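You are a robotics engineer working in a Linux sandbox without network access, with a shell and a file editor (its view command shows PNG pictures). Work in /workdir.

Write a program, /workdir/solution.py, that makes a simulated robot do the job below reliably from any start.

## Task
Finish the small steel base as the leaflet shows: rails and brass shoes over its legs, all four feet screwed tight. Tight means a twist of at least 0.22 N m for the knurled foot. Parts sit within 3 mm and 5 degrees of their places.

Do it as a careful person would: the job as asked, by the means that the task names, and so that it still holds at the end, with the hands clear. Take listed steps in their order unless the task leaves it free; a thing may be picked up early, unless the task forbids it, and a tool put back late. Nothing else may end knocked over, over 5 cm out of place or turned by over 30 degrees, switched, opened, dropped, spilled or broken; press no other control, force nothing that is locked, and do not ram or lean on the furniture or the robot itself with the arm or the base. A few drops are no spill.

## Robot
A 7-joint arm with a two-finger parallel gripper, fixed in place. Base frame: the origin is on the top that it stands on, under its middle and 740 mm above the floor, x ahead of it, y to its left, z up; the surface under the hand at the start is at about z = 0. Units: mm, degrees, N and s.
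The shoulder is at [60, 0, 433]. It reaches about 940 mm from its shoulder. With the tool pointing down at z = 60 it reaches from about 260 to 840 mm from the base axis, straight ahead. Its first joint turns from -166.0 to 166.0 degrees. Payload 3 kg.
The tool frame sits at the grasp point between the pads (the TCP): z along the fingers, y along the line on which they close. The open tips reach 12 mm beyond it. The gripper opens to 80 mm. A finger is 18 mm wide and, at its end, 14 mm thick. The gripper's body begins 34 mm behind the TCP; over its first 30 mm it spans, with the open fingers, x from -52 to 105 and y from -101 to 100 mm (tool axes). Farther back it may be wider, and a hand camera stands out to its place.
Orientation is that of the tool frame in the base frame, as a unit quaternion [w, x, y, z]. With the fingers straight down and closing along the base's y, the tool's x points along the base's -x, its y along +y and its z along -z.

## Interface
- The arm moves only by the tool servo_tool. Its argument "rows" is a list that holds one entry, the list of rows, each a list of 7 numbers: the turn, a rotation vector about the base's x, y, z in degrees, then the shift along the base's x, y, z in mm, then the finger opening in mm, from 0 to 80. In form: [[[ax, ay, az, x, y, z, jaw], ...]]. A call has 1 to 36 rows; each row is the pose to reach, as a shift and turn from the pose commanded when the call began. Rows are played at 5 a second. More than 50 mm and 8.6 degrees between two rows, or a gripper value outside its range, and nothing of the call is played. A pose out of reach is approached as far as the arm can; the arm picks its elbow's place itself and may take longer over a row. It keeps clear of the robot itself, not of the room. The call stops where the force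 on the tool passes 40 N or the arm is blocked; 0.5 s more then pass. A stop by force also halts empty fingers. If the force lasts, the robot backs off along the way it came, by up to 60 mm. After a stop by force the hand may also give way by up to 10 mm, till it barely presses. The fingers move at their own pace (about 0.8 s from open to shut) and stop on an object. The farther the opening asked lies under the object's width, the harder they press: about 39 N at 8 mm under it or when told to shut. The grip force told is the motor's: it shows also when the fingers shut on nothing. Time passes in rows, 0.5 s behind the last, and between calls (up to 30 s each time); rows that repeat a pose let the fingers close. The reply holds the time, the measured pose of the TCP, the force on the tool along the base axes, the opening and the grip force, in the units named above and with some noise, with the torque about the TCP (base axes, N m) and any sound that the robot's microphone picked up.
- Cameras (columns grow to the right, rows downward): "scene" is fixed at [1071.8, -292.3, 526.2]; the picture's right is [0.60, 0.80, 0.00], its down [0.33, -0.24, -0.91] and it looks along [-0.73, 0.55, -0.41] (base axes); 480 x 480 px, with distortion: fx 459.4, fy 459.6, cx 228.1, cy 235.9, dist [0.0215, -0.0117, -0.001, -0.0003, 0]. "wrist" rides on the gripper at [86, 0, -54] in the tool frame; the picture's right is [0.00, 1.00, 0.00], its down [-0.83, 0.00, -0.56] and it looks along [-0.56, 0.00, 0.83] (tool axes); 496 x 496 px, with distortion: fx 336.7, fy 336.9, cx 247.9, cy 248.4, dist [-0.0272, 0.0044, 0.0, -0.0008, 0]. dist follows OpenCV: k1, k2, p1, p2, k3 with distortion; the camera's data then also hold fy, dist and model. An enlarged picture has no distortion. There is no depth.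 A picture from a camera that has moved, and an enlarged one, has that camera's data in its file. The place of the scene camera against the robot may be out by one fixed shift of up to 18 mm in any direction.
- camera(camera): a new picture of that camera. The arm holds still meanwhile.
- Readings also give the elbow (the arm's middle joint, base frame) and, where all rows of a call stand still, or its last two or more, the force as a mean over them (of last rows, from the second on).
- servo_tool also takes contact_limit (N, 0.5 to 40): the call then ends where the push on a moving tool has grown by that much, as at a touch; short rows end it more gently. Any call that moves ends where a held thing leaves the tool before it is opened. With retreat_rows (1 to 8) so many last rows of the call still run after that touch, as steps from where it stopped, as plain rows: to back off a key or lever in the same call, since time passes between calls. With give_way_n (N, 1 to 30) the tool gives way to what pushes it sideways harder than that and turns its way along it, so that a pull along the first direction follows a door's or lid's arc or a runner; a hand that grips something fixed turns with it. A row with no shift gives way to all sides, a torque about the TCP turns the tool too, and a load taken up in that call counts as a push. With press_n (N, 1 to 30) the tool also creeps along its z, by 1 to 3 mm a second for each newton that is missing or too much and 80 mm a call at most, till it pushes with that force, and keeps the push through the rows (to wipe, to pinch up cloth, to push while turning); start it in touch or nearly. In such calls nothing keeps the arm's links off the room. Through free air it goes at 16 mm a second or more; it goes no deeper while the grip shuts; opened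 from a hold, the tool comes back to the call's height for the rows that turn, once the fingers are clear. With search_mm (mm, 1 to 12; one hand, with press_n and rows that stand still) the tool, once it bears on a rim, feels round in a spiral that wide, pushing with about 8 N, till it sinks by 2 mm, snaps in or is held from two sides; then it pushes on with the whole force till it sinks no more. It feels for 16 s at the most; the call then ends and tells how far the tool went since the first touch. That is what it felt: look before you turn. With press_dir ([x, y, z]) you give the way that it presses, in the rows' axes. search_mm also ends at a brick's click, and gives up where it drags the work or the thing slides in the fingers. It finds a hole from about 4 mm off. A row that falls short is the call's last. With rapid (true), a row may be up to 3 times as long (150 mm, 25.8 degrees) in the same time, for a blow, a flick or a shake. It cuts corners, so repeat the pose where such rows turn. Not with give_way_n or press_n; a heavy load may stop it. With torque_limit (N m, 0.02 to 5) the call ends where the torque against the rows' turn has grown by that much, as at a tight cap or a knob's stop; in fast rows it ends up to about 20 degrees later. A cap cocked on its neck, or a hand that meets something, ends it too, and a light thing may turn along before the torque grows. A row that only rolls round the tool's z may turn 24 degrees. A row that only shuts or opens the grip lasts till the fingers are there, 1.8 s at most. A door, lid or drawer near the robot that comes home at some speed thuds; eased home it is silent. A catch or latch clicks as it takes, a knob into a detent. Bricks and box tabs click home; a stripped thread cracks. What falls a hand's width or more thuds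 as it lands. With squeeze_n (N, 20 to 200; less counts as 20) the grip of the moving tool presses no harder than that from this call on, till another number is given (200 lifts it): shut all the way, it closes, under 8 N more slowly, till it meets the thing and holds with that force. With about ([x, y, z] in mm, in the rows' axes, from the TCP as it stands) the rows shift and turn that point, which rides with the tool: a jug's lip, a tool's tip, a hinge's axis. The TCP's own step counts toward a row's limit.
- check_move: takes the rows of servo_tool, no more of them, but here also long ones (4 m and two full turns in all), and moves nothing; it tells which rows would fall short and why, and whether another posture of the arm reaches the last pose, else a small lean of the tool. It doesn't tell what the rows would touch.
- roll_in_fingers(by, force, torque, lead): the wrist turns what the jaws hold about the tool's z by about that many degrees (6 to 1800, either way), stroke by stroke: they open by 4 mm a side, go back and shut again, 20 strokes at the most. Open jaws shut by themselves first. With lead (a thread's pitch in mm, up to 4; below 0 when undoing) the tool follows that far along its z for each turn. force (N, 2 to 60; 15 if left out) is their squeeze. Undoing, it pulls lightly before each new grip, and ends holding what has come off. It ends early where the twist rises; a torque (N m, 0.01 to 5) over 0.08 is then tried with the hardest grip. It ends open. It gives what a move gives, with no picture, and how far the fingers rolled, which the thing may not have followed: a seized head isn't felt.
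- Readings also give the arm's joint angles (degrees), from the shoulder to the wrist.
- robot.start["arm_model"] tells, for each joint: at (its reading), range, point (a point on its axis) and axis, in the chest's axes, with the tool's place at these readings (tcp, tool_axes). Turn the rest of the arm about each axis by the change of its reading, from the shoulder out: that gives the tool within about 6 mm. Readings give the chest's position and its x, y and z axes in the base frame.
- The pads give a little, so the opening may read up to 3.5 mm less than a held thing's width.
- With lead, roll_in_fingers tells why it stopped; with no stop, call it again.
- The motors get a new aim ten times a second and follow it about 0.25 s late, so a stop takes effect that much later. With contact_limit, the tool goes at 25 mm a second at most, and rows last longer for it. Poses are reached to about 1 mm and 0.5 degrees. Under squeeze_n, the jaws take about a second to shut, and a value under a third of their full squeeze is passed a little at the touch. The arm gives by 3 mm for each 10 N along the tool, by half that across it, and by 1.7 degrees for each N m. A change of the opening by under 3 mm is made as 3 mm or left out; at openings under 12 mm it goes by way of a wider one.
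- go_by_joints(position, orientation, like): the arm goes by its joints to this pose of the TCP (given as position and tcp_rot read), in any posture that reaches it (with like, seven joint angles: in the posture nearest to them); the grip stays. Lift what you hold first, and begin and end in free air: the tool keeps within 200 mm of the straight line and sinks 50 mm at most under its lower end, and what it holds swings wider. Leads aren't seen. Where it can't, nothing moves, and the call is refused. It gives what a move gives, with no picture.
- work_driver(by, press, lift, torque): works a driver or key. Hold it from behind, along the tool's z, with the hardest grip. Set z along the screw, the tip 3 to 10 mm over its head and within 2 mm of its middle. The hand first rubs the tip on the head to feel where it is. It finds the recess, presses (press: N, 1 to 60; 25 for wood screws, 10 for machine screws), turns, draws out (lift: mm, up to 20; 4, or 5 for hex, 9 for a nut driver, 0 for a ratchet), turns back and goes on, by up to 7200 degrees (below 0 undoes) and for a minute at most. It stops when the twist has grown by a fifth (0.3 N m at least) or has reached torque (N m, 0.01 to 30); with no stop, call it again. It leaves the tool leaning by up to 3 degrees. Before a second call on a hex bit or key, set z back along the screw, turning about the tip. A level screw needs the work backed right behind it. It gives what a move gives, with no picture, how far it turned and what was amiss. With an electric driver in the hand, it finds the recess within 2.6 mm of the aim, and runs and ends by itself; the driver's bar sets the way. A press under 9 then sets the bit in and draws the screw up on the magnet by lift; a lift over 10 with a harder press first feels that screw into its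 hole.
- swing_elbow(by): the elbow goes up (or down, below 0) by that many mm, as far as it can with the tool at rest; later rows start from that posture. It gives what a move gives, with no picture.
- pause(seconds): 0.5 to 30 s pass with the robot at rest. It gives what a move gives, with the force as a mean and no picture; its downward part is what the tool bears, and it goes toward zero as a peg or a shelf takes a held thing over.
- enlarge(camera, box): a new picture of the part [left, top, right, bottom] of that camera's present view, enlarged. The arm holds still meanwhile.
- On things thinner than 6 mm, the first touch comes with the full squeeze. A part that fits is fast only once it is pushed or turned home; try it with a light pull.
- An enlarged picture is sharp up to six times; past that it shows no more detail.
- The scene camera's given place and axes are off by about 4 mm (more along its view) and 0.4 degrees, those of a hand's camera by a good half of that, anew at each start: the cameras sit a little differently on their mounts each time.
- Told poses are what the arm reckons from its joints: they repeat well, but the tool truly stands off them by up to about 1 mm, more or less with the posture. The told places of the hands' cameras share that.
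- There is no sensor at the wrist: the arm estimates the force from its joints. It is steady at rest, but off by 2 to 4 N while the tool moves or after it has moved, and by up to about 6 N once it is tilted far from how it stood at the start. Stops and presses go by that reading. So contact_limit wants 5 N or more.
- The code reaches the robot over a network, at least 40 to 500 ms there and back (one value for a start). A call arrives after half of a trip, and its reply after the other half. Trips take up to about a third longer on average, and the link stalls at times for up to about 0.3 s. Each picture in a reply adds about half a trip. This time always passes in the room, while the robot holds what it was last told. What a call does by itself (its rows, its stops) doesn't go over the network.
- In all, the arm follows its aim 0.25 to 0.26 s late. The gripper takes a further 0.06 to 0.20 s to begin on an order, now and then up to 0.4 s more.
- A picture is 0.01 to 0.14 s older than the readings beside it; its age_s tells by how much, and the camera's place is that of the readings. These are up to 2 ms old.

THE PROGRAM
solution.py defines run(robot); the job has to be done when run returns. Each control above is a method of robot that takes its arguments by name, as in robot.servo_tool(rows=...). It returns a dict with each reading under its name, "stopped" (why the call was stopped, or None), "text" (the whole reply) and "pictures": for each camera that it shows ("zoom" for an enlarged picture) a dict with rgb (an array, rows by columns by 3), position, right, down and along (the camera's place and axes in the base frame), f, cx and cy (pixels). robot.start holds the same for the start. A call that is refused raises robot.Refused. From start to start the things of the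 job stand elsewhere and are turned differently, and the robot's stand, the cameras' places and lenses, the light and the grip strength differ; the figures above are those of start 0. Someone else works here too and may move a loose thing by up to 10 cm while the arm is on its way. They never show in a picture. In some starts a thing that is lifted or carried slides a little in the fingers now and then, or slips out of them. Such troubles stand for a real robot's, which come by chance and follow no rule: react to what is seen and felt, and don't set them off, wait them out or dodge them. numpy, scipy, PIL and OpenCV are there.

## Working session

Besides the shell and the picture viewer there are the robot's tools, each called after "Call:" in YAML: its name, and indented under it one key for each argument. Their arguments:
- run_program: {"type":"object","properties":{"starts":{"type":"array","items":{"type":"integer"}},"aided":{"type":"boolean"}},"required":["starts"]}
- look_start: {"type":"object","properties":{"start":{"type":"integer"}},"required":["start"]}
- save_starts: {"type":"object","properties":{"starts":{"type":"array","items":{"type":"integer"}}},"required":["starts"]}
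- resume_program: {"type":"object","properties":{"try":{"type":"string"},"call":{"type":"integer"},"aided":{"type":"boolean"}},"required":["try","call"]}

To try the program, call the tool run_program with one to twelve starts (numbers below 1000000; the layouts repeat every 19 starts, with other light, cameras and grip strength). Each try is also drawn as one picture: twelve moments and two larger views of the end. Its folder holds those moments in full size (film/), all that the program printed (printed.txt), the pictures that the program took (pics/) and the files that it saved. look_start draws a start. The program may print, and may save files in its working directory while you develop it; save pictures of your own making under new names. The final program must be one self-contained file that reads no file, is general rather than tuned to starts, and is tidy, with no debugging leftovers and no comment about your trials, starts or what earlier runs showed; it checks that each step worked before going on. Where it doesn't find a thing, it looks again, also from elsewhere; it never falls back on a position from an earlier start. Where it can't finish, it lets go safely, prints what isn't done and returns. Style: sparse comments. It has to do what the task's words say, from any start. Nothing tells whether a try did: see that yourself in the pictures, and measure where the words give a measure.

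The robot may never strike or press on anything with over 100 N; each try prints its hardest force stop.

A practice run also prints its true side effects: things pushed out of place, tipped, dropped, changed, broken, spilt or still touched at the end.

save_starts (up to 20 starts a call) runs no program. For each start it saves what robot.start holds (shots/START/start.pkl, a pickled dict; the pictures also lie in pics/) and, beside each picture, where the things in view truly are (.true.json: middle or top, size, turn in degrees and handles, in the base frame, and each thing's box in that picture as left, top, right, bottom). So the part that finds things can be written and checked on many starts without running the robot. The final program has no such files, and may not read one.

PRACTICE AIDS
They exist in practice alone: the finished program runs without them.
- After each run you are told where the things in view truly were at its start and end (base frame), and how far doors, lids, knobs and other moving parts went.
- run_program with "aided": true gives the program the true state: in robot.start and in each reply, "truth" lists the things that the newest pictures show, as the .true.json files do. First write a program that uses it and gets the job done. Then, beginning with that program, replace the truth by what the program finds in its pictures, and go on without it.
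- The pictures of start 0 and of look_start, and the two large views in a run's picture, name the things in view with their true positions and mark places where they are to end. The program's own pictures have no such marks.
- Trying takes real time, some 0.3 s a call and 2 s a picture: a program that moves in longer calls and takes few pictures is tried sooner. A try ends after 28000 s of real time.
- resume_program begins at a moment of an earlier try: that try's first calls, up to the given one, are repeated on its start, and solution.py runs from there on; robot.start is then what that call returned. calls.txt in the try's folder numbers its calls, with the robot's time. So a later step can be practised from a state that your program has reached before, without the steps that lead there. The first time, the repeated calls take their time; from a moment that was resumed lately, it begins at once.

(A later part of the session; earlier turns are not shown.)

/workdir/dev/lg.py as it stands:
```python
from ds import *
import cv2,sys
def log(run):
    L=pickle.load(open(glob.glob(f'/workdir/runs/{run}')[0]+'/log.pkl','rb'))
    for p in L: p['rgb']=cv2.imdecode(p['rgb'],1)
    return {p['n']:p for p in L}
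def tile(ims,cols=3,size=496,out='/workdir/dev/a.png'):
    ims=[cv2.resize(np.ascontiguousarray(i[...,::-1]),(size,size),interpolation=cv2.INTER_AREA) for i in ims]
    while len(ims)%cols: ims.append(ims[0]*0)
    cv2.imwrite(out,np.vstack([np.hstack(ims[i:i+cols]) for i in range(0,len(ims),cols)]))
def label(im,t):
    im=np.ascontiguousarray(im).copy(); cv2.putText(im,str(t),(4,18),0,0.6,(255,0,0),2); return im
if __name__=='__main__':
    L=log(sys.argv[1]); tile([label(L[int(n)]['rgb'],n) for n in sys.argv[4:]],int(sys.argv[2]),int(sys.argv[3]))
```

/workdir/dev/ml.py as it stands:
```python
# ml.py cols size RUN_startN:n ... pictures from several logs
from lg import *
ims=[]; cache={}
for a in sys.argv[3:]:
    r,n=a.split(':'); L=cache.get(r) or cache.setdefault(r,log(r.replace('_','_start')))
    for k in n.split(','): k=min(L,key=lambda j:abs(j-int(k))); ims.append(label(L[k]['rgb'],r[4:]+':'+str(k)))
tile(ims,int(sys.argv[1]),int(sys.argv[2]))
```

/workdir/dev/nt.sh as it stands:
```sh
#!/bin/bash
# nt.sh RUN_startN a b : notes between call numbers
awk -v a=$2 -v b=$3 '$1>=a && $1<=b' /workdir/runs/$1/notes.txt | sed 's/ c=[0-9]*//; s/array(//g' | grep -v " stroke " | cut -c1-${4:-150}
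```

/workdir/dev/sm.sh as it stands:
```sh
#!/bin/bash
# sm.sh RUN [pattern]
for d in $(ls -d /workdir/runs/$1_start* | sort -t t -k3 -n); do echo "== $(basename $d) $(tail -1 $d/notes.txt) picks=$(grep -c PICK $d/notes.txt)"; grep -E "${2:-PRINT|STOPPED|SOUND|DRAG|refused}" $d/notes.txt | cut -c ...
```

Call:
run_program:
  starts: [124,125,126,127,128,129,130,131,132,136,141,146]

```text
start 124: the program ran to its end; ended at 1400 s after 827 calls; force stops 0; side effects: none; picture: runs/027_start124/film.png
truly, at the start (base frame, mm): long walnut rail middle [635.0, 356.0, 7.0], turned 140.0 degrees; long walnut rail middle [739.0, 430.0, 7.0], turned -34.0 degrees; short maple rail middle [413.0, -3.0, 7.0], turned -41.0 degrees; short maple rail middle [370.0, -78.0, 7.0], turned -49.0 degrees; brass leg shoe middle [446.0, 303.0, 17.0], turned -140.0 degrees; brass leg shoe middle [395.0, 355.0, 17.0], turned 23.0 degrees; brass leg shoe middle [336.0, 392.0, 17.0], turned 161.0 degrees; brass leg shoe middle [202.0, 143.0, 17.0], turned -63.0 degrees; knurled foot middle [266.0, 167.0, 18.0], turned -79.0 degrees; knurled foot middle [469.0, 386.0, 18.0], turned -34.0 degrees; knurled foot middle [255.0, 100.0, 22.0], turned -135.0 degrees; knurled foot middle [418.0, 232.0, 18.0], turned 0.0 degrees; small steel base middle [548.0, 159.0, 70.0], turned -135.0 degrees
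truly, at the end (base frame, mm): long walnut rail middle [490.0, 216.0, 87.0], turned 45.0 degrees; long walnut rail middle [601.0, 102.0, 87.0], turned 45.0 degrees; short maple rail middle [634.0, 246.0, 101.0], turned 135.0 degrees; short maple rail middle [457.0, 70.0, 101.0], turned -46.0 degrees; brass leg shoe middle [691.0, 190.0, 125.0], turned -47.0 degrees; brass leg shoe middle [400.0, 128.0, 125.0], turned -47.0 degrees; brass leg shoe middle [579.0, 303.0, 125.0], turned 133.0 degrees; brass leg shoe middle [513.0, 14.0, 125.0], turned -136.0 degrees; knurled foot middle [513.0, 14.0, 146.0], turned 36.0 degrees; knurled foot middle [579.0, 303.0, 146.0], turned 158.0 degrees; knurled foot middle [691.0, 190.0, 146.0], turned 111.0 degrees; knurled foot middle [401.0, 128.0, 146.0], turned -146.0 degrees; small steel base middle [546.0, 159.0, 70.0], turned -135.0 degrees
the long walnut rail isn't where it was; looking again
The base is finished.

start 125: the program ran to its end; ended at 1376 s after 773 calls; force stops 0; side effects: none; picture: runs/027_start125/film.png
truly, at the start (base frame, mm): long walnut rail middle [182.0, 271.0, 7.0], turned 86.0 degrees; long walnut rail middle [40.0, 341.0, 7.0], turned -70.0 degrees; short maple rail middle [602.0, 377.0, 7.0], turned -96.0 degrees; short maple rail middle [721.0, 413.0, 7.0], turned 77.0 degrees; brass leg shoe middle [433.0, 234.0, 17.0], turned 6.0 degrees; brass leg shoe middle [367.0, 209.0, 17.0], turned -159.0 degrees; brass leg shoe middle [682.0, 100.0, 17.0], turned 160.0 degrees; brass leg shoe middle [487.0, 93.0, 17.0], turned 20.0 degrees; knurled foot middle [447.0, 167.0, 18.0], turned 72.0 degrees; knurled foot middle [581.0, 210.0, 22.0], turned 0.0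 degrees; knurled foot middle [552.0, 79.0, 18.0], turned -5.0 degrees; knurled foot middle [717.0, 210.0, 22.0], turned 0.0 degrees; leaflet middle [115.0, 624.0, 133.0], turned -1.0 degrees; small steel base middle [400.0, 375.0, 70.0], turned 0.0 degrees
truly, at the end (base frame, mm): long walnut rail middle [397.0, 452.0, 87.0], turned 0.0 degrees; long walnut rail middle [398.0, 292.0, 87.0], turned 180.0 degrees; short maple rail middle [272.0, 372.0, 101.0], turned -90.0 degrees; short maple rail middle [522.0, 371.0, 101.0], turned 90.0 degrees; brass leg shoe middle [272.0, 291.0, 125.0], turned 89.0 degrees; brass leg shoe middle [523.0, 292.0, 125.0], turned 179.0 degrees; brass leg shoe middle [522.0, 452.0, 125.0], turned 179.0 degrees; brass leg shoe middle [272.0, 452.0, 125.0], turned 89.0 degrees; knurled foot middle [273.0, 452.0, 146.0], turned -17.0 degrees; knurled foot middle [523.0, 292.0, 146.0], turned -132.0 degrees; knurled foot middle [273.0, 292.0, 146.0], turned -65.0 degrees; knurled foot middle [523.0, 452.0, 146.0], turned -62.0 degrees; small steel base middle [398.0, 372.0, 70.0], turned 0.0 degrees
The base is finished.

start 126: the program ran to its end; ended at 1509 s after 848 calls; force stops 0; side effects: none; picture: runs/027_start126/film.png
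truly, at the start (base frame, mm): long walnut rail middle [625.0, 368.0, 7.0], turned -43.0 degrees; long walnut rail middle [713.0, 448.0, 7.0], turned 115.0 degrees; short maple rail middle [456.0, -43.0, 7.0], turned -52.0 degrees; short maple rail middle [354.0, -90.0, 7.0], turned -57.0 degrees; brass leg shoe middle [486.0, 302.0, 17.0], turned 95.0 degrees; brass leg shoe middle [293.0, 297.0, 17.0], turned 16.0 degrees; brass leg shoe middle [261.0, 208.0, 17.0], turned 174.0 degrees; brass leg shoe middle [217.0, 257.0, 17.0], turned -145.0 degrees; knurled foot middle [182.0, 174.0, 18.0], turned 106.0 degrees; knurled foot middle [513.0, 371.0, 18.0], turned -17.0 degrees; knurled foot middle [255.0, 100.0, 22.0], turned -135.0 degrees; knurled foot middle [414.0, 322.0, 18.0], turned 26.0 degrees
truly, at the end (base frame, mm): long walnut rail middle [493.0, 218.0, 87.0], turned 45.0 degrees; long walnut rail middle [605.0, 103.0, 87.0], turned -135.0 degrees; short maple rail middle [637.0, 249.0, 101.0], turned 135.0 degrees; short maple rail middle [460.0, 73.0, 101.0], turned -45.0 degrees; brass leg shoe middle [404.0, 130.0, 125.0], turned 134.0 degrees; brass leg shoe middle [581.0, 306.0, 125.0], turned -46.0 degrees; brass leg shoe middle [694.0, 192.0, 125.0], turned 44.0 degrees; brass leg shoe middle [516.0, 16.0, 125.0], turned 44.0 degrees; knurled foot middle [516.0, 16.0, 146.0], turned 21.0 degrees; knurled foot middle [581.0, 306.0, 146.0], turned -62.0 degrees; knurled foot middle [694.0, 192.0, 146.0], turned 106.0 degrees; knurled foot middle [404.0, 130.0, 146.0], turned -147.0 degrees; small steel base middle [549.0, 161.0, 70.0], turned -135.0 degrees; leaflet middle [931.0, 192.0, 133.0], turned -134.0 degrees
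the arm was stopped: stopped in row 7: the held thing left the tool; looking again
the arm was stopped: stopped in row 8: the held thing left the tool; looking again
The base is finished.

start 127: the program ran to its end; ended at 1502 s after 846 calls; force stops 0; side effects: none; picture: runs/027_start127/film.png
truly, at the start (base frame, mm): long walnut rail middle [725.0, -145.0, 7.0], turned -74.0 degrees; long walnut rail middle [872.0, -36.0, 7.0], turned 102.0 degrees; short maple rail middle [290.0, -262.0, 7.0], turned -87.0 degrees; short maple rail middle [209.0, -273.0, 7.0], turned -96.0 degrees; brass leg shoe middle [385.0, 75.0, 17.0], turned -114.0 degrees; brass leg shoe middle [621.0, 39.0, 17.0], turned -117.0 degrees; brass leg shoe middle [533.0, 39.0, 17.0], turned 100.0 degrees; brass leg shoe middle [472.0, -15.0, 17.0], turned 41.0 degrees; knurled foot middle [470.0, 60.0, 18.0], turned 32.0 degrees; knurled foot middle [350.0, 142.0, 18.0], turned -11.0 degrees; knurled foot middle [302.0, -61.0, 18.0], turned 180.0 degrees
truly, at the end (base frame, mm): long walnut rail middle [498.0, -94.0, 87.0], turned -1.0 degrees; long walnut rail middle [496.0, -254.0, 87.0], turned 0.0 degrees; short maple rail middle [622.0, -175.0, 101.0], turned -91.0 degrees; short maple rail middle [372.0, -174.0, 101.0], turned -91.0 degrees; brass leg shoe middle [373.0, -93.0, 125.0], turned 179.0 degrees; brass leg shoe middle [623.0, -95.0, 125.0], turned 178.0 degrees; brass leg shoe middle [621.0, -255.0, 125.0], turned 178.0 degrees; brass leg shoe middle [372.0, -253.0, 125.0], turned 89.0 degrees; knurled foot middle [622.0, -255.0, 146.0], turned -112.0 degrees; knurled foot middle [373.0, -93.0, 146.0], turned 169.0 degrees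; knurled foot middle [372.0, -253.0, 146.0], turned -133.0 degrees; knurled foot middle [623.0, -95.0, 146.0], turned -120.0 degrees; small steel base middle [497.0, -174.0, 70.0], turned 179.0 degrees
The base is finished.

start 128: the program ran to its end; ended at 1841 s after 902 calls; force stops 1, the hardest at 40 N; side effects: none; picture: runs/027_start128/film.png
truly, at the start (base frame, mm): long walnut rail middle [671.0, 343.0, 7.0], turned -46.0 degrees; long walnut rail middle [708.0, 449.0, 7.0], turned -48.0 degrees; short maple rail middle [429.0, -23.0, 7.0], turned -46.0 degrees; short maple rail middle [367.0, -68.0, 7.0], turned -46.0 degrees; brass leg shoe middle [471.0, 310.0, 17.0], turned -83.0 degrees; brass leg shoe middle [253.0, 246.0, 17.0], turned 157.0 degrees; brass leg shoe middle [421.0, 255.0, 17.0], turned -43.0 degrees; brass leg shoe middle [165.0, 119.0, 17.0], turned -27.0 degrees; knurled foot middle [325.0, 284.0, 18.0], turned 131.0 degrees; knurled foot middle [423.0, 377.0, 18.0], turned -85.0 degrees; knurled foot middle [210.0, 182.0, 18.0], turned -84.0 degrees; knurled foot middle [352.0, 196.0, 22.0], turned 174.0 degrees
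truly, at the end (base frame, mm): long walnut rail middle [491.0, 216.0, 87.0], turned -134.0 degrees; long walnut rail middle [606.0, 104.0, 87.0], turned -134.0 degrees; short maple rail middle [636.0, 249.0, 101.0], turned 136.0 degrees; short maple rail middle [462.0, 69.0, 101.0], turned -44.0 degrees; brass leg shoe middle [519.0, 14.0, 125.0], turned -134.0 degrees; brass leg shoe middle [404.0, 125.0, 125.0], turned 135.0 degrees; brass leg shoe middle [578.0, 305.0, 125.0], turned 44.0 degrees; brass leg shoe middle [693.0, 194.0, 125.0], turned 136.0 degrees; knurled foot middle [578.0, 305.0, 146.0], turned -18.0 degrees; knurled foot middle [404.0, 125.0, 146.0], turned 127.0 degrees; knurled foot middle [519.0, 14.0, 146.0], turned -52.0 degrees; knurled foot middle [693.0, 194.0, 146.0], turned 115.0 degrees; small steel base middle [549.0, 160.0, 70.0], turned -134.0 degrees; leaflet middle [944.0, 211.0, 133.0], turned -134.0 degrees
the arm was stopped: stopped in row 5: the held thing left the tool; looking again
The base is finished.

start 129: the program ran to its end; ended at 1284 s after 768 calls; force stops 0; side effects: none; picture: runs/027_start129/film.png
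truly, at the start (base frame, mm): long walnut rail middle [212.0, 350.0, 7.0], turned 91.0 degrees; long walnut rail middle [32.0, 290.0, 7.0], turned -42.0 degrees; short maple rail middle [615.0, 379.0, 7.0], turned 93.0 degrees; short maple rail middle [715.0, 369.0, 7.0], turned 102.0 degrees; brass leg shoe middle [453.0, 200.0, 17.0], turned 9.0 degrees; brass leg shoe middle [322.0, 208.0, 17.0], turned 74.0 degrees; brass leg shoe middle [346.0, 96.0, 17.0], turned -173.0 degrees; brass leg shoe middle [268.0, 97.0, 17.0], turned -74.0 degrees; knurled foot middle [513.0, 210.0, 22.0], turned 0.0 degrees; knurled foot middle [392.0, 207.0, 18.0], turned -59.0 degrees; knurled foot middle [632.0, 38.0, 18.0], turned -115.0 degrees; knurled foot middle [496.0, 41.0, 18.0], turned -53.0 degrees
truly, at the end (base frame, mm): long walnut rail middle [399.0, 455.0, 87.0], turned 0.0 degrees; long walnut rail middle [398.0, 296.0, 87.0], turned 180.0 degrees; short maple rail middle [273.0, 376.0, 101.0], turned 90.0 degrees; short maple rail middle [524.0, 375.0, 101.0], turned 90.0 degrees; brass leg shoe middle [523.0, 295.0, 125.0], turned -1.0 degrees; brass leg shoe middle [524.0, 455.0, 125.0], turned 89.0 degrees; brass leg shoe middle [274.0, 456.0, 125.0], turned -91.0 degrees; brass leg shoe middle [273.0, 296.0, 125.0], turned -1.0 degrees; knurled foot middle [524.0, 295.0, 146.0], turned -164.0 degrees; knurled foot middle [524.0, 455.0, 146.0], turned 170.0 degrees; knurled foot middle [274.0, 456.0, 146.0], turned -179.0 degrees; knurled foot middle [274.0, 296.0, 146.0], turned -119.0 degrees; small steel base middle [399.0, 376.0, 70.0], turned 0.0 degrees
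The base is finished.

start 130: the program ran to its end; ended at 1506 s after 852 calls; force stops 0; side effects: none; picture: runs/027_start130/film.png
truly, at the start (base frame, mm): long walnut rail middle [477.0, -531.0, 7.0], turned -137.0 degrees; long walnut rail middle [638.0, -582.0, 7.0], turned 11.0 degrees; short maple rail middle [75.0, -352.0, 7.0], turned -139.0 degrees; short maple rail middle [28.0, -238.0, 7.0], turned -151.0 degrees; brass leg shoe middle [460.0, -343.0, 17.0], turned -92.0 degrees; brass leg shoe middle [530.0, -330.0, 17.0], turned 142.0 degrees; brass leg shoe middle [449.0, -227.0, 17.0], turned -130.0 degrees; brass leg shoe middle [411.0, -294.0, 17.0], turned -25.0 degrees; knurled foot middle [242.0, 7.0, 18.0], turned -100.0 degrees; knurled foot middle [310.0, -110.0, 18.0], turned 143.0 degrees; knurled foot middle [352.0, -95.0, 18.0], turned 133.0 degrees; knurled foot middle [330.0, -10.0, 18.0], turned -146.0 degrees; small steel base middle [301.0, -406.0, 70.0], turned 135.0 degrees
truly, at the end (base frame, mm): long walnut rail middle [244.0, -460.0, 87.0], turned 135.0 degrees; long walnut rail middle [358.0, -348.0, 87.0], turned -46.0 degrees; short maple rail middle [389.0, -494.0, 101.0], turned -136.0 degrees; short maple rail middle [214.0, -315.0, 101.0], turned -136.0 degrees; brass leg shoe middle [332.0, -550.0, 125.0], turned -137.0 degrees; brass leg shoe middle [446.0, -438.0, 125.0], turned -137.0 degrees; brass leg shoe middle [271.0, -259.0, 125.0], turned -137.0 degrees; brass leg shoe middle [157.0, -371.0, 125.0], turned -47.0 degrees; knurled foot middle [446.0, -438.0, 146.0], turned -72.0 degrees; knurled foot middle [271.0, -259.0, 146.0], turned 63.0 degrees; knurled foot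 middle [332.0, -550.0, 146.0], turned -24.0 degrees; knurled foot middle [157.0, -371.0, 146.0], turned 32.0 degrees; small steel base middle [301.0, -405.0, 70.0], turned 134.0 degrees
The base is finished.

start 131: the program ran to its end; ended at 1406 s after 820 calls; force stops 0; side effects: none; picture: runs/027_start131/film.png
truly, at the start (base frame, mm): long walnut rail middle [746.0, 251.0, 7.0], turned -46.0 degrees; long walnut rail middle [819.0, 345.0, 7.0], turned -42.0 degrees; short maple rail middle [472.0, -55.0, 7.0], turned -48.0 degrees; short maple rail middle [344.0, -104.0, 7.0], turned -14.0 degrees; brass leg shoe middle [551.0, 277.0, 17.0], turned 28.0 degrees; brass leg shoe middle [363.0, 217.0, 17.0], turned 127.0 degrees; brass leg shoe middle [338.0, 174.0, 17.0], turned -134.0 degrees; brass leg shoe middle [512.0, 186.0, 17.0], turned -87.0 degrees; knurled foot middle [265.0, 192.0, 18.0], turned -64.0 degrees; knurled foot middle [419.0, 256.0, 18.0], turned 131.0 degrees; knurled foot middle [327.0, 103.0, 18.0], turned -129.0 degrees; knurled foot middle [220.0, 84.0, 18.0], turned -155.0 degrees
truly, at the end (base frame, mm): long walnut rail middle [564.0, 148.0, 87.0], turned -136.0 degrees; long walnut rail middle [675.0, 33.0, 87.0], turned 44.0 degrees; short maple rail middle [709.0, 177.0, 101.0], turned -46.0 degrees; short maple rail middle [529.0, 4.0, 101.0], turned -46.0 degrees; brass leg shoe middle [586.0, -54.0, 125.0], turned 132.0 degrees; brass leg shoe middle [765.0, 120.0, 125.0], turned 133.0 degrees; brass leg shoe middle [653.0, 235.0, 125.0], turned -137.0 degrees; brass leg shoe middle [474.0, 61.0, 125.0], turned -137.0 degrees; knurled foot middle [765.0, 120.0, 146.0], turned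 139.0 degrees; knurled foot middle [653.0, 235.0, 146.0], turned -11.0 degrees; knurled foot middle [586.0, -54.0, 146.0], turned 41.0 degrees; knurled foot middle [474.0, 61.0, 146.0], turned 89.0 degrees; small steel base middle [620.0, 91.0, 70.0], turned -136.0 degrees
The base is finished.

start 132: the program ran to its end; ended at 1593 s after 830 calls; force stops 0; side effects: none; picture: runs/027_start132/film.png
truly, at the start (base frame, mm): long walnut rail middle [692.0, 328.0, 7.0], turned -43.0 degrees; long walnut rail middle [718.0, 479.0, 7.0], turned -55.0 degrees; short maple rail middle [407.0, 21.0, 7.0], turned -37.0 degrees; short maple rail middle [391.0, -99.0, 7.0], turned -57.0 degrees; brass leg shoe middle [507.0, 333.0, 17.0], turned 172.0 degrees; brass leg shoe middle [177.0, 188.0, 17.0], turned 59.0 degrees; brass leg shoe middle [306.0, 356.0, 17.0], turned -110.0 degrees; brass leg shoe middle [421.0, 263.0, 17.0], turned 6.0 degrees; knurled foot middle [454.0, 462.0, 18.0], turned -97.0 degrees; knurled foot middle [296.0, 271.0, 18.0], turned 68.0 degrees; knurled foot middle [372.0, 327.0, 18.0], turned 154.0 degrees; knurled foot middle [175.0, 90.0, 18.0], turned -179.0 degrees
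truly, at the end (base frame, mm): long walnut rail middle [491.0, 216.0, 87.0], turned -135.0 degrees; long walnut rail middle [603.0, 102.0, 87.0], turned 45.0 degrees; short maple rail middle [637.0, 247.0, 101.0], turned 134.0 degrees; short maple rail middle [458.0, 71.0, 101.0], turned -45.0 degrees; brass leg shoe middle [402.0, 128.0, 125.0], turned 134.0 degrees; brass leg shoe middle [515.0, 14.0, 125.0], turned -46.0 degrees; brass leg shoe middle [580.0, 304.0, 125.0], turned -137.0 degrees; brass leg shoe middle [693.0, 190.0, 125.0], turned -46.0 degrees; knurled foot middle [693.0, 190.0, 146.0], turned 109.0 degrees; knurled foot middle [580.0, 304.0, 146.0], turned -88.0 degrees; knurled foot middle [402.0, 128.0, 146.0], turned -1.0 degrees; knurled foot middle [515.0, 14.0, 146.0], turned 79.0 degrees; small steel base middle [548.0, 159.0, 70.0], turned -135.0 degrees
the brass shoe isn't where it was; looking again
The base is finished.

start 136: the program ran to its end; ended at 1646 s after 841 calls; force stops 1, the hardest at 60 N; side effects: none; picture: runs/027_start136/film.png
truly, at the start (base frame, mm): long walnut rail middle [101.0, 327.0, 7.0], turned 87.0 degrees; long walnut rail middle [-1.0, 328.0, 7.0], turned 84.0 degrees; short maple rail middle [501.0, 393.0, 7.0], turned 89.0 degrees; short maple rail middle [617.0, 365.0, 7.0], turned 77.0 degrees; brass leg shoe middle [460.0, 106.0, 17.0], turned 179.0 degrees; brass leg shoe middle [250.0, 158.0, 17.0], turned 41.0 degrees; brass leg shoe middle [397.0, 124.0, 17.0], turned 122.0 degrees; brass leg shoe middle [336.0, 178.0, 17.0], turned 89.0 degrees; knurled foot middle [179.0, 224.0, 18.0], turned 43.0 degrees; knurled foot middle [717.0, 204.0, 18.0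], turned 51.0 degrees; knurled foot middle [603.0, 182.0, 21.0], turned 177.0 degrees; knurled foot middle [547.0, 109.0, 18.0], turned -65.0 degrees; small steel base middle [300.0, 375.0, 70.0], turned 0.0 degrees
truly, at the end (base frame, mm): long walnut rail middle [288.0, 448.0, 87.0], turned 179.0 degrees; long walnut rail middle [286.0, 288.0, 87.0], turned 179.0 degrees; short maple rail middle [412.0, 366.0, 101.0], turned 89.0 degrees; short maple rail middle [162.0, 370.0, 101.0], turned 89.0 degrees; brass leg shoe middle [413.0, 446.0, 125.0], turned -92.0 degrees; brass leg shoe middle [161.0, 290.0, 125.0], turned -2.0 degrees; brass leg shoe middle [164.0, 450.0, 125.0], turned 178.0 degrees; brass leg shoe middle [411.0, 286.0, 125.0], turned 88.0 degrees; knurled foot middle [414.0, 446.0, 146.0], turned -19.0 degrees; knurled foot middle [164.0, 450.0, 146.0], turned -17.0 degrees; knurled foot middle [411.0, 286.0, 146.0], turned 98.0 degrees; knurled foot middle [161.0, 290.0, 146.0], turned -138.0 degrees; small steel base middle [287.0, 368.0, 70.0], turned -1.0 degrees
the arm was stopped: it fell short; looking again
The base is finished.

start 141: the program ran to its end; ended at 891 s after 417 calls; force stops 0; side effects: none; picture: runs/027_start141/film.png
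truly, at the start (base frame, mm): long walnut rail middle [619.0, 317.0, 7.0], turned -45.0 degrees; long walnut rail middle [741.0, 341.0, 7.0], turned -50.0 degrees; short maple rail middle [407.0, -63.0, 7.0], turned -40.0 degrees; short maple rail middle [342.0, -149.0, 7.0], turned -30.0 degrees; brass leg shoe middle [492.0, 330.0, 17.0], turned -74.0 degrees; brass leg shoe middle [500.0, 249.0, 17.0], turned -161.0 degrees; brass leg shoe middle [459.0, 212.0, 17.0], turned -128.0 degrees; brass leg shoe middle [553.0, 286.0, 17.0], turned -12.0 degrees; knurled foot middle [414.0, 168.0, 18.0], turned -116.0 degrees; knurled foot middle [405.0, 261.0, 18.0], turned -179.0 degrees; knurled foot middle [273.0, 86.0, 21.0], turned -68.0 degrees; knurled foot middle [292.0, 197.0, 18.0], turned -59.0 degrees; small steel base middle [548.0, 88.0, 70.0], turned -135.0 degrees
truly, at the end (base frame, mm): long walnut rail middle [491.0, 144.0, 87.0], turned 45.0 degrees; long walnut rail middle [604.0, 31.0, 87.0], turned 45.0 degrees; short maple rail middle [637.0, 177.0, 101.0], turned -45.0 degrees; short maple rail middle [461.0, 0.0, 101.0], turned -45.0 degrees; brass leg shoe middle [745.0, 144.0, 17.0], turned 55.0 degrees; brass leg shoe middle [693.0, 119.0, 125.0], turned 135.0 degrees; brass leg shoe middle [403.0, 56.0, 125.0], turned -135.0 degrees; brass leg shoe middle [580.0, 233.0, 125.0], turned -45.0 degrees; knurled foot middle [413.0, 467.0, 18.0], turned -115.0 degrees; knurled foot middle [405.0, 261.0, 18.0], turned -179.0 degrees; knurled foot middle [273.0, 86.0, 21.0], turned -68.0 degrees; knurled foot middle [292.0, 197.0, 18.0], turned -59.0 degrees
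the fingers missed the brass shoe; looking again
the arm was stopped: stopped in row 7: the held thing left the tool; looking again
the arm was stopped: stopped in row 21: the held thing left the tool; looking again
no way was found to take the brass shoe; looking again
no way was found to take the brass shoe; looking again
no way was found to take the brass shoe; looking again
no way was found to take the brass shoe; looking again
no way was found to take the brass shoe; looking again
no way was found to take the brass shoe; looking again

start 146: the program ran to its end; ended at 2283 s after 1234 calls; force stops 1, the hardest at 51 N; side effects: sb foot3 on the floor; picture: runs/027_start146/film.png
truly, at the start (base frame, mm): long walnut rail middle [725.0, -145.0, 7.0], turned -74.0 degrees; long walnut rail middle [872.0, -36.0, 7.0], turned 102.0 degrees; short maple rail middle [290.0, -262.0, 7.0], turned -87.0 degrees; short maple rail middle [209.0, -273.0, 7.0], turned -96.0 degrees; brass leg shoe middle [385.0, 75.0, 17.0], turned -114.0 degrees; brass leg shoe middle [621.0, 39.0, 17.0], turned -117.0 degrees; brass leg shoe middle [533.0, 39.0, 17.0], turned 100.0 degrees; brass leg shoe middle [472.0, -15.0, 17.0], turned 41.0 degrees; knurled foot middle [470.0, 60.0, 18.0], turned 32.0 degrees; knurled foot middle [350.0, 142.0, 18.0], turned -11.0 degrees; knurled foot middle [302.0, -61.0, 18.0], turned 180.0 degrees; knurled foot middle [189.0, 79.0, 18.0], turned -4.0 degrees
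truly, at the end (base frame, mm): long walnut rail middle [499.0, -93.0, 87.0], turned -2.0 degrees; long walnut rail middle [493.0, -254.0, 87.0], turned -2.0 degrees; short maple rail middle [621.0, -177.0, 101.0], turned -92.0 degrees; short maple rail middle [371.0, -171.0, 101.0], turned -92.0 degrees; brass leg shoe middle [619.0, -257.0, 125.0], turned 177.0 degrees; brass leg shoe middle [369.0, -250.0, 125.0], turned 177.0 degrees; brass leg shoe middle [623.0, -98.0, 125.0], turned 179.0 degrees; brass leg shoe middle [374.0, -90.0, 125.0], turned -3.0 degrees; knurled foot middle [374.0, -90.0, 146.0], turned -136.0 degrees; small steel base middle [496.0, -174.0, 70.0], turned 178.0 degrees; leaflet middle [795.0, -419.0, 133.0], turned 179.0 degrees
the arm was stopped: stopped in row 5: the held thing left the tool; looking again
the brass shoe isn't where it was; looking again
the fingers missed the foot; looking again
the foot wasn't seen in its leg; looking again
no loose foot was found; looking again
the foot wasn't seen in its leg; looking again
the fingers missed the foot; looking again
the fingers missed the foot; looking again
the foot wasn't seen in its leg; looking again
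```

```bash
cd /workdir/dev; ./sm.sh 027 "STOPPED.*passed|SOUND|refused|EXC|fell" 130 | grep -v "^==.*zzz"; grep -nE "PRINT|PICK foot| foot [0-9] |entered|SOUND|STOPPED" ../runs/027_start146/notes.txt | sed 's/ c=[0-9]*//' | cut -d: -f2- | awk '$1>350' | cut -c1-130
```

```text
== 027_start124 827 t=1400 c=94 real 1743 picks=16
== 027_start125 773 t=1376 c=72 real 1710 picks=14
== 027_start126 848 t=1508 c=89 real 1850 picks=17
== 027_start127 846 t=1502 c=100 real 1888 picks=17
== 027_start128 902 t=1841 c=100 real 2442 picks=17
76 t=146 SOUND [('heard', 'thud')]
385 t=875 STOPPED stopped in row 15: the force on the tool passed its limit at 40 N (the readings are from after the stop); t
== 027_start129 768 t=1284 c=84 real 1674 picks=14
== 027_start130 852 t=1506 c=78 real 1934 picks=15
== 027_start131 820 t=1406 c=73 real 1871 picks=15
== 027_start132 830 t=1592 c=89 real 1937 picks=17
== 027_start136 841 t=1646 c=149 real 2168 picks=13
406 t=922 STOPPED stopped in row 16: the force on the tool passed its limit at 60 N (the readings are from after the stop); 
408 t=930 PRINT the arm was stopped: it fell short; looking again
== 027_start141 417 t=891 c=143 real 886 picks=15
371 t=805 SOUND [('heard', 'thud')]
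== 027_start146 1234 t=2282 c=141 real 2435 picks=18
403 t=925 STOPPED stopped in row 15: the force on the tool passed its limit at 51 N (the readings are from after the stop); t
655 t=1406 SOUND [('heard', 'thud, thud')]
384 t=882 entered 1.1 1.0
391 t=896 PICK foot [470.  61.  26.] 2 grip [ 0.  0. -5.] tilt 0 jaw 50 lifts 2
403 t=925 STOPPED stopped in row 15: the force on the tool passed its limit at 51 N (the readings are from after the stop); the co
404 t=925 entered 5.8 0.2
410 t=936 foot 3 [-1.03 -0.38  6.22]
504 t=1101 foot 3 [0.05 3.72 0.56]
512 t=1117 PICK foot [350. 140.  27.] 4 grip [-0.  0. -5.] tilt 0 jaw 50 lifts 2
528 t=1156 entered 5.6 0.0
534 t=1167 foot 1 [ 0.4  -0.04  4.77]
628 t=1328 foot 1 [-1.87 -2.08  0.39]
632 t=1336 PICK foot [189.  77.  27.] 1 grip [ 0.  0. -5.] tilt 24 jaw 50 lifts 2
654 t=1403 entered 5.4 1.2
655 t=1406 SOUND [('heard', 'thud, thud')]
682 t=1439 foot 2 [-41.98 -26.25   1.58]
686 t=1452 PRINT the fingers missed the foot; looking again
727 t=1508 PRINT the foot wasn't seen in its leg; looking again
854 t=1682 PICK foot [414. 218.  18.] 95 grip [ 0.  0. -8.] tilt 49 jaw 50 lifts 2
876 t=1746 entered 5.0 0.4
884 t=1761 foot 0 [-0.78  1.2   5.95]
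978 t=1919 foot 0 [-0.84  0.47  0.24]
1016 t=1972 PRINT no loose foot was found; looking again
1056 t=2030 foot 2 [-39.65 -26.34   3.53]
1081 t=2059 foot 2 [ -9.28  13.42 -48.13]
1081 t=2059 PRINT the foot wasn't seen in its leg; looking again
1121 t=2116 foot 2 [-39.59 -26.31   3.52]
1146 t=2146 foot 2 [-15.82  -8.77   1.88]
1150 t=2158 PRINT the fingers missed the foot; looking again
1188 t=2212 foot 2 [-39.47 -25.59   1.08]
1192 t=2225 PRINT the fingers missed the foot; looking again
1234 t=2282 PRINT the foot wasn't seen in its leg; looking again
```

```bash
cd /workdir/dev; ./nt.sh 027_start146 628 690 150; grep -E "^(65[2-8]) " ../runs/027_start146/spy.txt | cut -c1-330; python3 ml.py 4 310 027_146:649,654,659,663,667,675,682,727
```

```text
628 t=1328 spot foot's head 0.99 [-0.3  0.2  0. ] 1.0
628 t=1328 foot 1 [-1.87 -2.08  0.39]
630 t=1334 spot shoe's bore 0.95 [2.7 0.3 0. ] None
632 t=1336 spot shoe's bore 0.97 [-0.2  0.5  0. ] None
632 t=1336 SLOT 2 0 [[ 3.2,  0.3, -0.8])]
632 t=1336 PICK foot [189.  77.  27.] 1 grip [ 0.  0. -5.] tilt 24 jaw 50 lifts 2
637 t=1346 locate foot 0.8 [-1.1  3.7 -0.5]
639 t=1357 shut 34.3
641 t=1360 grip 0.86 [-0.91  0.35  3.31] 4.8
644 t=1374 spot shoe's bore 0.96 [1.6 0.4 0. ] None
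644 t=1374 mark foot [1.6 0.4 0. ]
645 t=1374 grip 0.88 [-1.11  0.14  0.87] 0.5
646 t=1378 over [-0.28  0.01 19.77] -0.08
647 t=1380 sink 8.7 [-0.   -0.31]
648 t=1382 sink 8.7 [-0.1  -0.31]
650 t=1392 sink 5.1 [0.5  0.49]
651 t=1394 sink 4.2 [ 1.1  -0.21]
653 t=1403 sink 1.7 [0.7  0.29]
654 t=1403 grip 0.85 [-3.73 -0.23  3.87] 1.1
654 t=1403 entered 5.4 1.2
655 t=1406 SOUND [('heard', 'thud, thud')]
658 t=1412 spot foot's head 0.44 [-2.6  2.1 -6.5] 0.02
659 t=1412 spot foot's head 0.4 [-2.7  1.7 -6.2] 0.02
661 t=1415 spot foot's head 0.33 [-1.7  8.4  0.7] 0.1
661 t=1415 spot foot's head 0.35 [-10.2   8.6   1.3] 0.0
662 t=1415 spot foot's head 0.36 [-9.   8.5  1. ] 0.03
662 t=1415 spot foot's head 0.38 [-9.4 17.  -4.3] 0.07
664 t=1418 spot foot's head 0.36 [ 2.8 -5.9 -6.1] 0.02
665 t=1418 spot foot's head 0.37 [ 2.8 -6.1 -5.6] 0.04
667 t=1422 spot foot's head 0.42 [-14.2  -8.4   0.5] 0.05
668 t=1422 spot foot's head 0.42 [-12.7  -8.2  -0.4] 0.02
670 t=1425 spot foot's head 0.32 [-16.9   3.7  -1. ] 0.03
670 t=1425 spot foot's head 0.21 [-7.2  4.7 -0.8] 0.12
671 t=1425 spot foot's head 0.4 [-16.1   2.6  -2. ] 0.02
671 t=1425 spot foot's head 0.24 [-24.1  -5.   -0.5] 0.02
673 t=1428 spot foot's head 0.68 [-10.  -14.   -1.2] 0.05
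673 t=1428 spot foot's head 0.38 [ -0.8 -13.7  -0.6] 0.11
674 t=1428 spot foot's head 0.45 [ -9.6 -13.4  -2. ] 0.02
674 t=1428 spot foot's head 0.57 [-42.  -26.3  -1.4] 0.83
680 t=1437 spot foot's head 0.35 [ 1.1 -8.7 -0.6] 0.92
682 t=1439 foot 2 [-41.98 -26.25   1.58]
686 t=1452 PRINT the fingers missed the foot; looking again
652 servo_tool {} rows=34 | t: 1401.6 ; position: [621.7, -96.1, 166.5] ; tcp_rot: [0.252, 0.004, 0.968, 0.004] ; wrist_force: [3.6, 2.5, -0.2] ; moment: [-0.04, 0.06, -0.29] ; opening: 34.3 ; finger_force: 42.6 ; joint angles: [2.8, 31.0, -4.9, 121.0, 109.9, 3.4, -109.4] ; stops so far: 1, the hardest at 51 N
653 servo_tool {'contact_limit': 6} rows=3 | t: 1403.1 ; position: [621.9, -96.1, 165.3] ; tcp_rot: [0.252, 0.002, 0.968, 0.005] ; wrist_force: [2.1, 4.2, 2.0] ; moment: [-0.06, 0.12, -0.33] ; opening: 34.3 ; finger_force: 43.2 ; joint angles: [2.7, 31.1, -4.8, 120.9, 109.7, 3.5, -109.3] ; stops so far: 1, the hardest at 51 N
654 enlarge {'camera': 'wrist', 'box': [126, 223, 366, 463]} rows= | 2.04 times; it has an f, cx and cy of its own
655 servo_tool {} rows=4 | t: 1405.5 ; position: [620.6, -96.5, 164.2] ; tcp_rot: [0.252, 0.003, 0.968, 0.005] ; wrist_force: [0.9, 0.8, 0.5] ; mean force: [1.17, 1.14, 0.66] ; moment: [-0.07, 0.1, -0.43] ; opening: 46.2 ; finger_force: 0.1 ; joint angles: [2.9, 31.2, -5.1, 121.0, 110.5, 3.7, -110.0] ; heard: thud, thud ; stops 
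656 servo_tool {} rows=11 | t: 1408.6 ; position: [620.9, -96.9, 248.2] ; tcp_rot: [0.251, 0.003, 0.968, 0.005] ; wrist_force: [0.0, 1.6, -0.9] ; mean force: [0.07, 1.67, -0.74] ; moment: [-0.25, -0.06, -0.45] ; opening: 46.2 ; finger_force: 0.2 ; joint angles: [4.2, 17.8, -6.3, 132.3, 72.8, 3.1, -72.9] ; stops so far: 1, the ha
657 servo_tool {} rows=14 | t: 1412.3 ; position: [684.1, -56.0, 241.4] ; tcp_rot: [0.002, -0.303, 0.953, 0.003] ; wrist_force: [0.8, 2.8, 0.3] ; mean force: [0.82, 2.75, 0.26] ; moment: [-0.31, 0.05, -0.2] ; opening: 46.2 ; finger_force: 0.0 ; joint angles: [19.4, 30.2, -26.2, 109.7, 19.1, 44.3, -52.8] ; stops so far: 1, the ha
658 enlarge {'camera': 'wrist', 'box': [159, 0, 335, 176]} rows= | 2.76 times; it has an f, cx and cy of its own
```

View /workdir/dev/a.png

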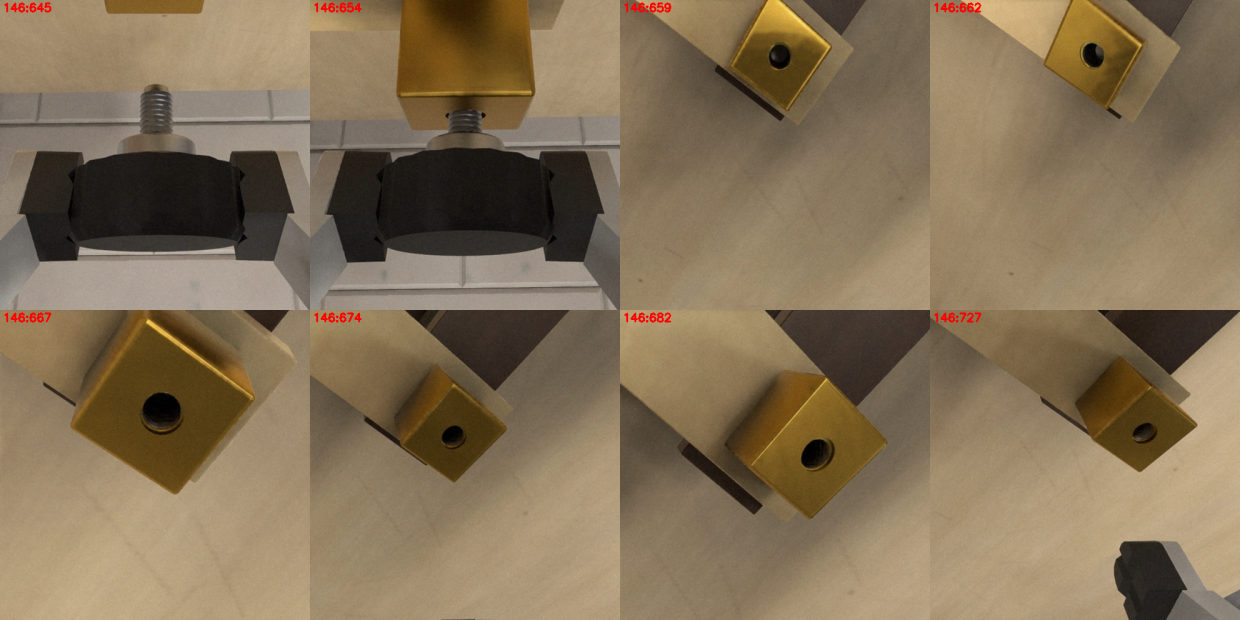

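```bash
cd /workdir/dev; sp(){ grep -E "^($2) " ../runs/$1/spy.txt | sed -E "s/ ; tcp_rot[^;]*;/;/; s/joint angles[^;]*;?//; s/ ; stops so far.*//; s/\(the readings.*//; s/the commanded pose.*//; s/servo_tool //" | cut -c1-250; }; ./nt.sh 027_start136 400 440 130; sp 027_start136 "40[5-9]|410"; echo; ./nt.sh 027_start146 398 410 130; sp 027_start146 "40[2-6]"; echo;  ./nt.sh 027_start128 380 392 130; sp 027_start128 "38[4-8]"
```

```text
400 t=900 grip 0.97 [ 0.67 -0.69 -0.61] 1.0
403 t=914 spot shoe's bore 0.95 [-0.1  0.1  0. ] None
403 t=914 mark foot [-0.1  0.1  0. ]
404 t=914 grip 0.96 [-0.03 -0.12 -0.01] 0.4
405 t=918 over [-0.    0.25 20.24] 0.03
406 t=922 STOPPED stopped in row 16: the force on the tool passed its limit at 60 N (the readings are from after the stop); the co
406 t=922 sink 0.6 [-0.13 -0.86]
407 t=922 grip 0.95 [ 1.07  0.01 -1.69] 0.7
407 t=922 entered 5.7 0.3
408 t=930 PRINT the arm was stopped: it fell short; looking again
410 t=935 SET DOWN 0 [ 36. 367.  28.]
420 t=957 fit_rails 0.75 [287.29 369.98 140.  ] -0.4
423 t=961 identify foot [0.98 0.98 0.37 0.44 0.34 0.68 0.68 0.7  0.52] [405.  -1.  27.] 4
424 t=961 identify foot [-0.15 -0.18 -0.11 -0.05 -0.06 -0.23 -0.24 -0.26 -0.04] [ 29. 370.   8.] 180
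429 t=976 spot foot's head 0.35 [ 0.9 -5.  -7. ] 0.06
430 t=976 spot foot's head 0.46 [ 0.7 -1.1 -4.5] 0.02
430 t=976 spot foot's head 0.2 [-29.9  -2.5  -3.7] 0.66
432 t=979 spot foot's head 0.32 [-8.4 -6.3 -5.9] 0.04
433 t=979 spot foot's head 0.45 [-8.9 -6.8 -6.1] 0.02
433 t=979 spot foot's head 0.19 [-42.5  -3.7  -1.9] 0.76
435 t=982 spot foot's head 0.46 [ 7.  -5.3 -5.8] 0.02
435 t=982 spot foot's head 0.15 [-16.5  -0.9  -2.2] 0.33
435 t=982 spot foot's head 0.13 [-25.   -1.1  -1.4] 0.33
436 t=982 spot foot's head 0.3 [ 6.1  0.1 -7.8] 0.02
436 t=982 spot foot's head 0.1 [-9.8 -0.3 -1.8] 0.33
436 t=982 spot foot's head 0.11 [-18.5  -0.5  -4.9] 0.34
438 t=985 spot foot's head 0.47 [  2.6 -12.3  -6. ] 0.04
438 t=985 spot foot's head 0.37 [  2.  -19.2  -9.5] 0.06
439 t=985 spot foot's head 0.3 [  1.7 -12.8  -4. ] 0.05
439 t=985 spot foot's head 0.24 [  2.1 -21.2  -4.7] 0.0
439 t=985 spot foot's head 0.3 [-31.1 -22.8  -4.6] 0.24
405 {} rows=10 | t: 917.8 ; position: [171.7, 296.1, 177.2]; wrist_force: [1.2, 1.0, 1.2] ; mean force: [1.27, 1.03, 1.27] ; moment: [0.03, 0.29, -0.11] ; opening: 34.0 ; finger_force: 43.5 ; 
406 {'contact_limit': 6} rows=17 | t: 921.7 ; position: [171.8, 295.1, 162.6]; wrist_force: [5.9, 3.4, -14.0] ; moment: [0.18, -0.18, 0.18] ; opening: 34.0 ; finger_force: 43.8 ;  stops so far: 1, the hardest at 60 N ; stopped in row 16: the force on
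407 enlarge {'camera': 'wrist', 'box': [132, 245, 378, 491]} rows= | 1.98 times; it has an f, cx and cy of its own
408 {} rows=4 | t: 929.6 ; position: [161.1, 291.1, 159.9]; wrist_force: [2.3, 0.0, 0.1] ; mean force: [2.31, -0.58, 0.93] ; moment: [0.22, 0.29, 0.02] ; opening: 45.9 ; finger_force: 0.1 ;  stops so far: 1, the hardest at 60 N
409 {} rows=2 | t: 930.8 ; position: [161.0, 291.2, 159.9]; wrist_force: [2.4, -0.1, -0.1] ; mean force: [2.34, -0.06, -0.06] ; moment: [0.21, 0.3, 0.01] ; opening: 45.9 ; finger_force: 0.0 ;  stops so far: 1, the hardest at 60 N
410 {} rows=16 | t: 934.8 ; position: [161.2, 291.6, 240.0]; wrist_force: [1.6, 0.5, -0.1] ; moment: [-0.03, 0.2, -0.09] ; opening: 45.9 ; finger_force: 0.1 ;  stops so far: 1, the hardest at 60 N

398 t=912 grip 0.97 [ 0.35  0.14 -0.51] 0.5
400 t=918 spot shoe's bore 0.98 [-0.2  0.4  0. ] None
400 t=918 mark foot [-0.2  0.4  0. ]
401 t=918 grip 0.97 [-0.02  0.07  0.05] 0.4
402 t=922 over [-0.15 -0.05 20.62] -0.02
403 t=925 STOPPED stopped in row 15: the force on the tool passed its limit at 51 N (the readings are from after the stop); the co
403 t=925 sink 0.9 [-0.57  0.24]
404 t=925 grip 0.96 [ 0.09 -0.04 -0.03] 0.3
404 t=925 entered 5.8 0.2
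408 t=934 spot foot's head 0.94 [-0.9 -0.6  3.3] 1.0
410 t=936 spot foot's head 0.99 [-0.2  0.4 -0.2] 1.0
410 t=936 foot 3 [-1.03 -0.38  6.22]
402 {} rows=10 | t: 921.5 ; position: [375.1, -95.4, 176.9]; wrist_force: [-0.2, 2.7, -0.3] ; mean force: [-0.25, 2.69, -0.31] ; moment: [-0.28, -0.03, -0.12] ; opening: 34.3 ; finger_force: 42.7 ; 
403 {'contact_limit': 6} rows=17 | t: 925.4 ; position: [374.7, -95.2, 162.2]; wrist_force: [2.0, 3.2, 1.5] ; moment: [-0.3, 0.29, -0.12] ; opening: 34.3 ; finger_force: 42.6 ;  stops so far: 1, the hardest at 51 N ; stopped in row 15: the force on t
404 enlarge {'camera': 'wrist', 'box': [126, 238, 366, 478]} rows= | 2.04 times; it has an f, cx and cy of its own
405 {} rows=4 | t: 927.9 ; position: [374.7, -95.3, 162.2]; wrist_force: [2.7, 2.6, 0.7] ; mean force: [2.7, 2.69, 0.73] ; moment: [-0.26, 0.27, -0.12] ; opening: 46.2 ; finger_force: 0.0 ;  stops so far: 1, the hardest at 51 N
406 {} rows=11 | t: 930.9 ; position: [374.5, -95.4, 247.0]; wrist_force: [0.6, 1.6, -1.1] ; mean force: [0.56, 1.61, -1.06] ; moment: [-0.18, 0.01, -0.14] ; opening: 46.2 ; finger_force: 0.1 ;  stops so far: 1, the hardest at 51 N

380 t=862 grip 0.97 [-0.3  -0.84 -0.03] 1.5
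382 t=867 spot shoe's bore 0.98 [-0.1  0.   0. ] None
382 t=867 mark foot [-0.1  0.   0. ]
383 t=867 grip 0.97 [0.06 0.12 0.03] 0.4
384 t=871 over [ 0.11 -0.38 20.42] 0.03
385 t=875 STOPPED stopped in row 15: the force on the tool passed its limit at 40 N (the readings are from after the stop); the co
385 t=875 sink 0.8 [ 0.32 -0.59]
386 t=875 grip 0.95 [-0.22  0.04  0.1 ] 0.2
386 t=875 entered 5.9 0.4
390 t=883 spot foot's head 0.93 [-0.1  0.2  3. ] 1.0
392 t=885 spot foot's head 0.97 [-0.4 -0.3  0.1] 1.0
392 t=885 foot 3 [-0.2   0.26  5.37]
384 {} rows=10 | t: 871.1 ; position: [401.3, 126.6, 176.7]; wrist_force: [-1.1, -0.5, -1.7] ; mean force: [-0.84, -0.55, -1.73] ; moment: [0.28, 0.12, 0.25] ; opening: 34.2 ; finger_force: 43.1 ; 
385 {'contact_limit': 6} rows=17 | t: 874.9 ; position: [401.6, 126.4, 162.1]; wrist_force: [-1.7, 0.2, -2.0] ; moment: [0.03, 0.05, 0.03] ; opening: 34.2 ; finger_force: 42.4 ;  stops so far: 1, the hardest at 40 N ; stopped in row 15: the force on 
386 enlarge {'camera': 'wrist', 'box': [126, 242, 376, 492]} rows= | 1.95 times; it has an f, cx and cy of its own
387 {} rows=4 | t: 877.2 ; position: [401.6, 126.4, 162.0]; wrist_force: [-1.4, 0.2, -2.1] ; mean force: [-1.54, 0.32, -2.06] ; moment: [0.05, 0.05, 0.05] ; opening: 46.2 ; finger_force: 0.1 ;  stops so far: 1, the hardest at 40 N
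388 {} rows=11 | t: 880.3 ; position: [401.5, 126.7, 247.4]; wrist_force: [-0.6, -0.4, -0.5] ; mean force: [-0.71, -0.27, -0.43] ; moment: [0.18, -0.01, -0.05] ; opening: 46.2 ; finger_force: 0.0 ;  stops so far: 1, the hardest at 40 N
```

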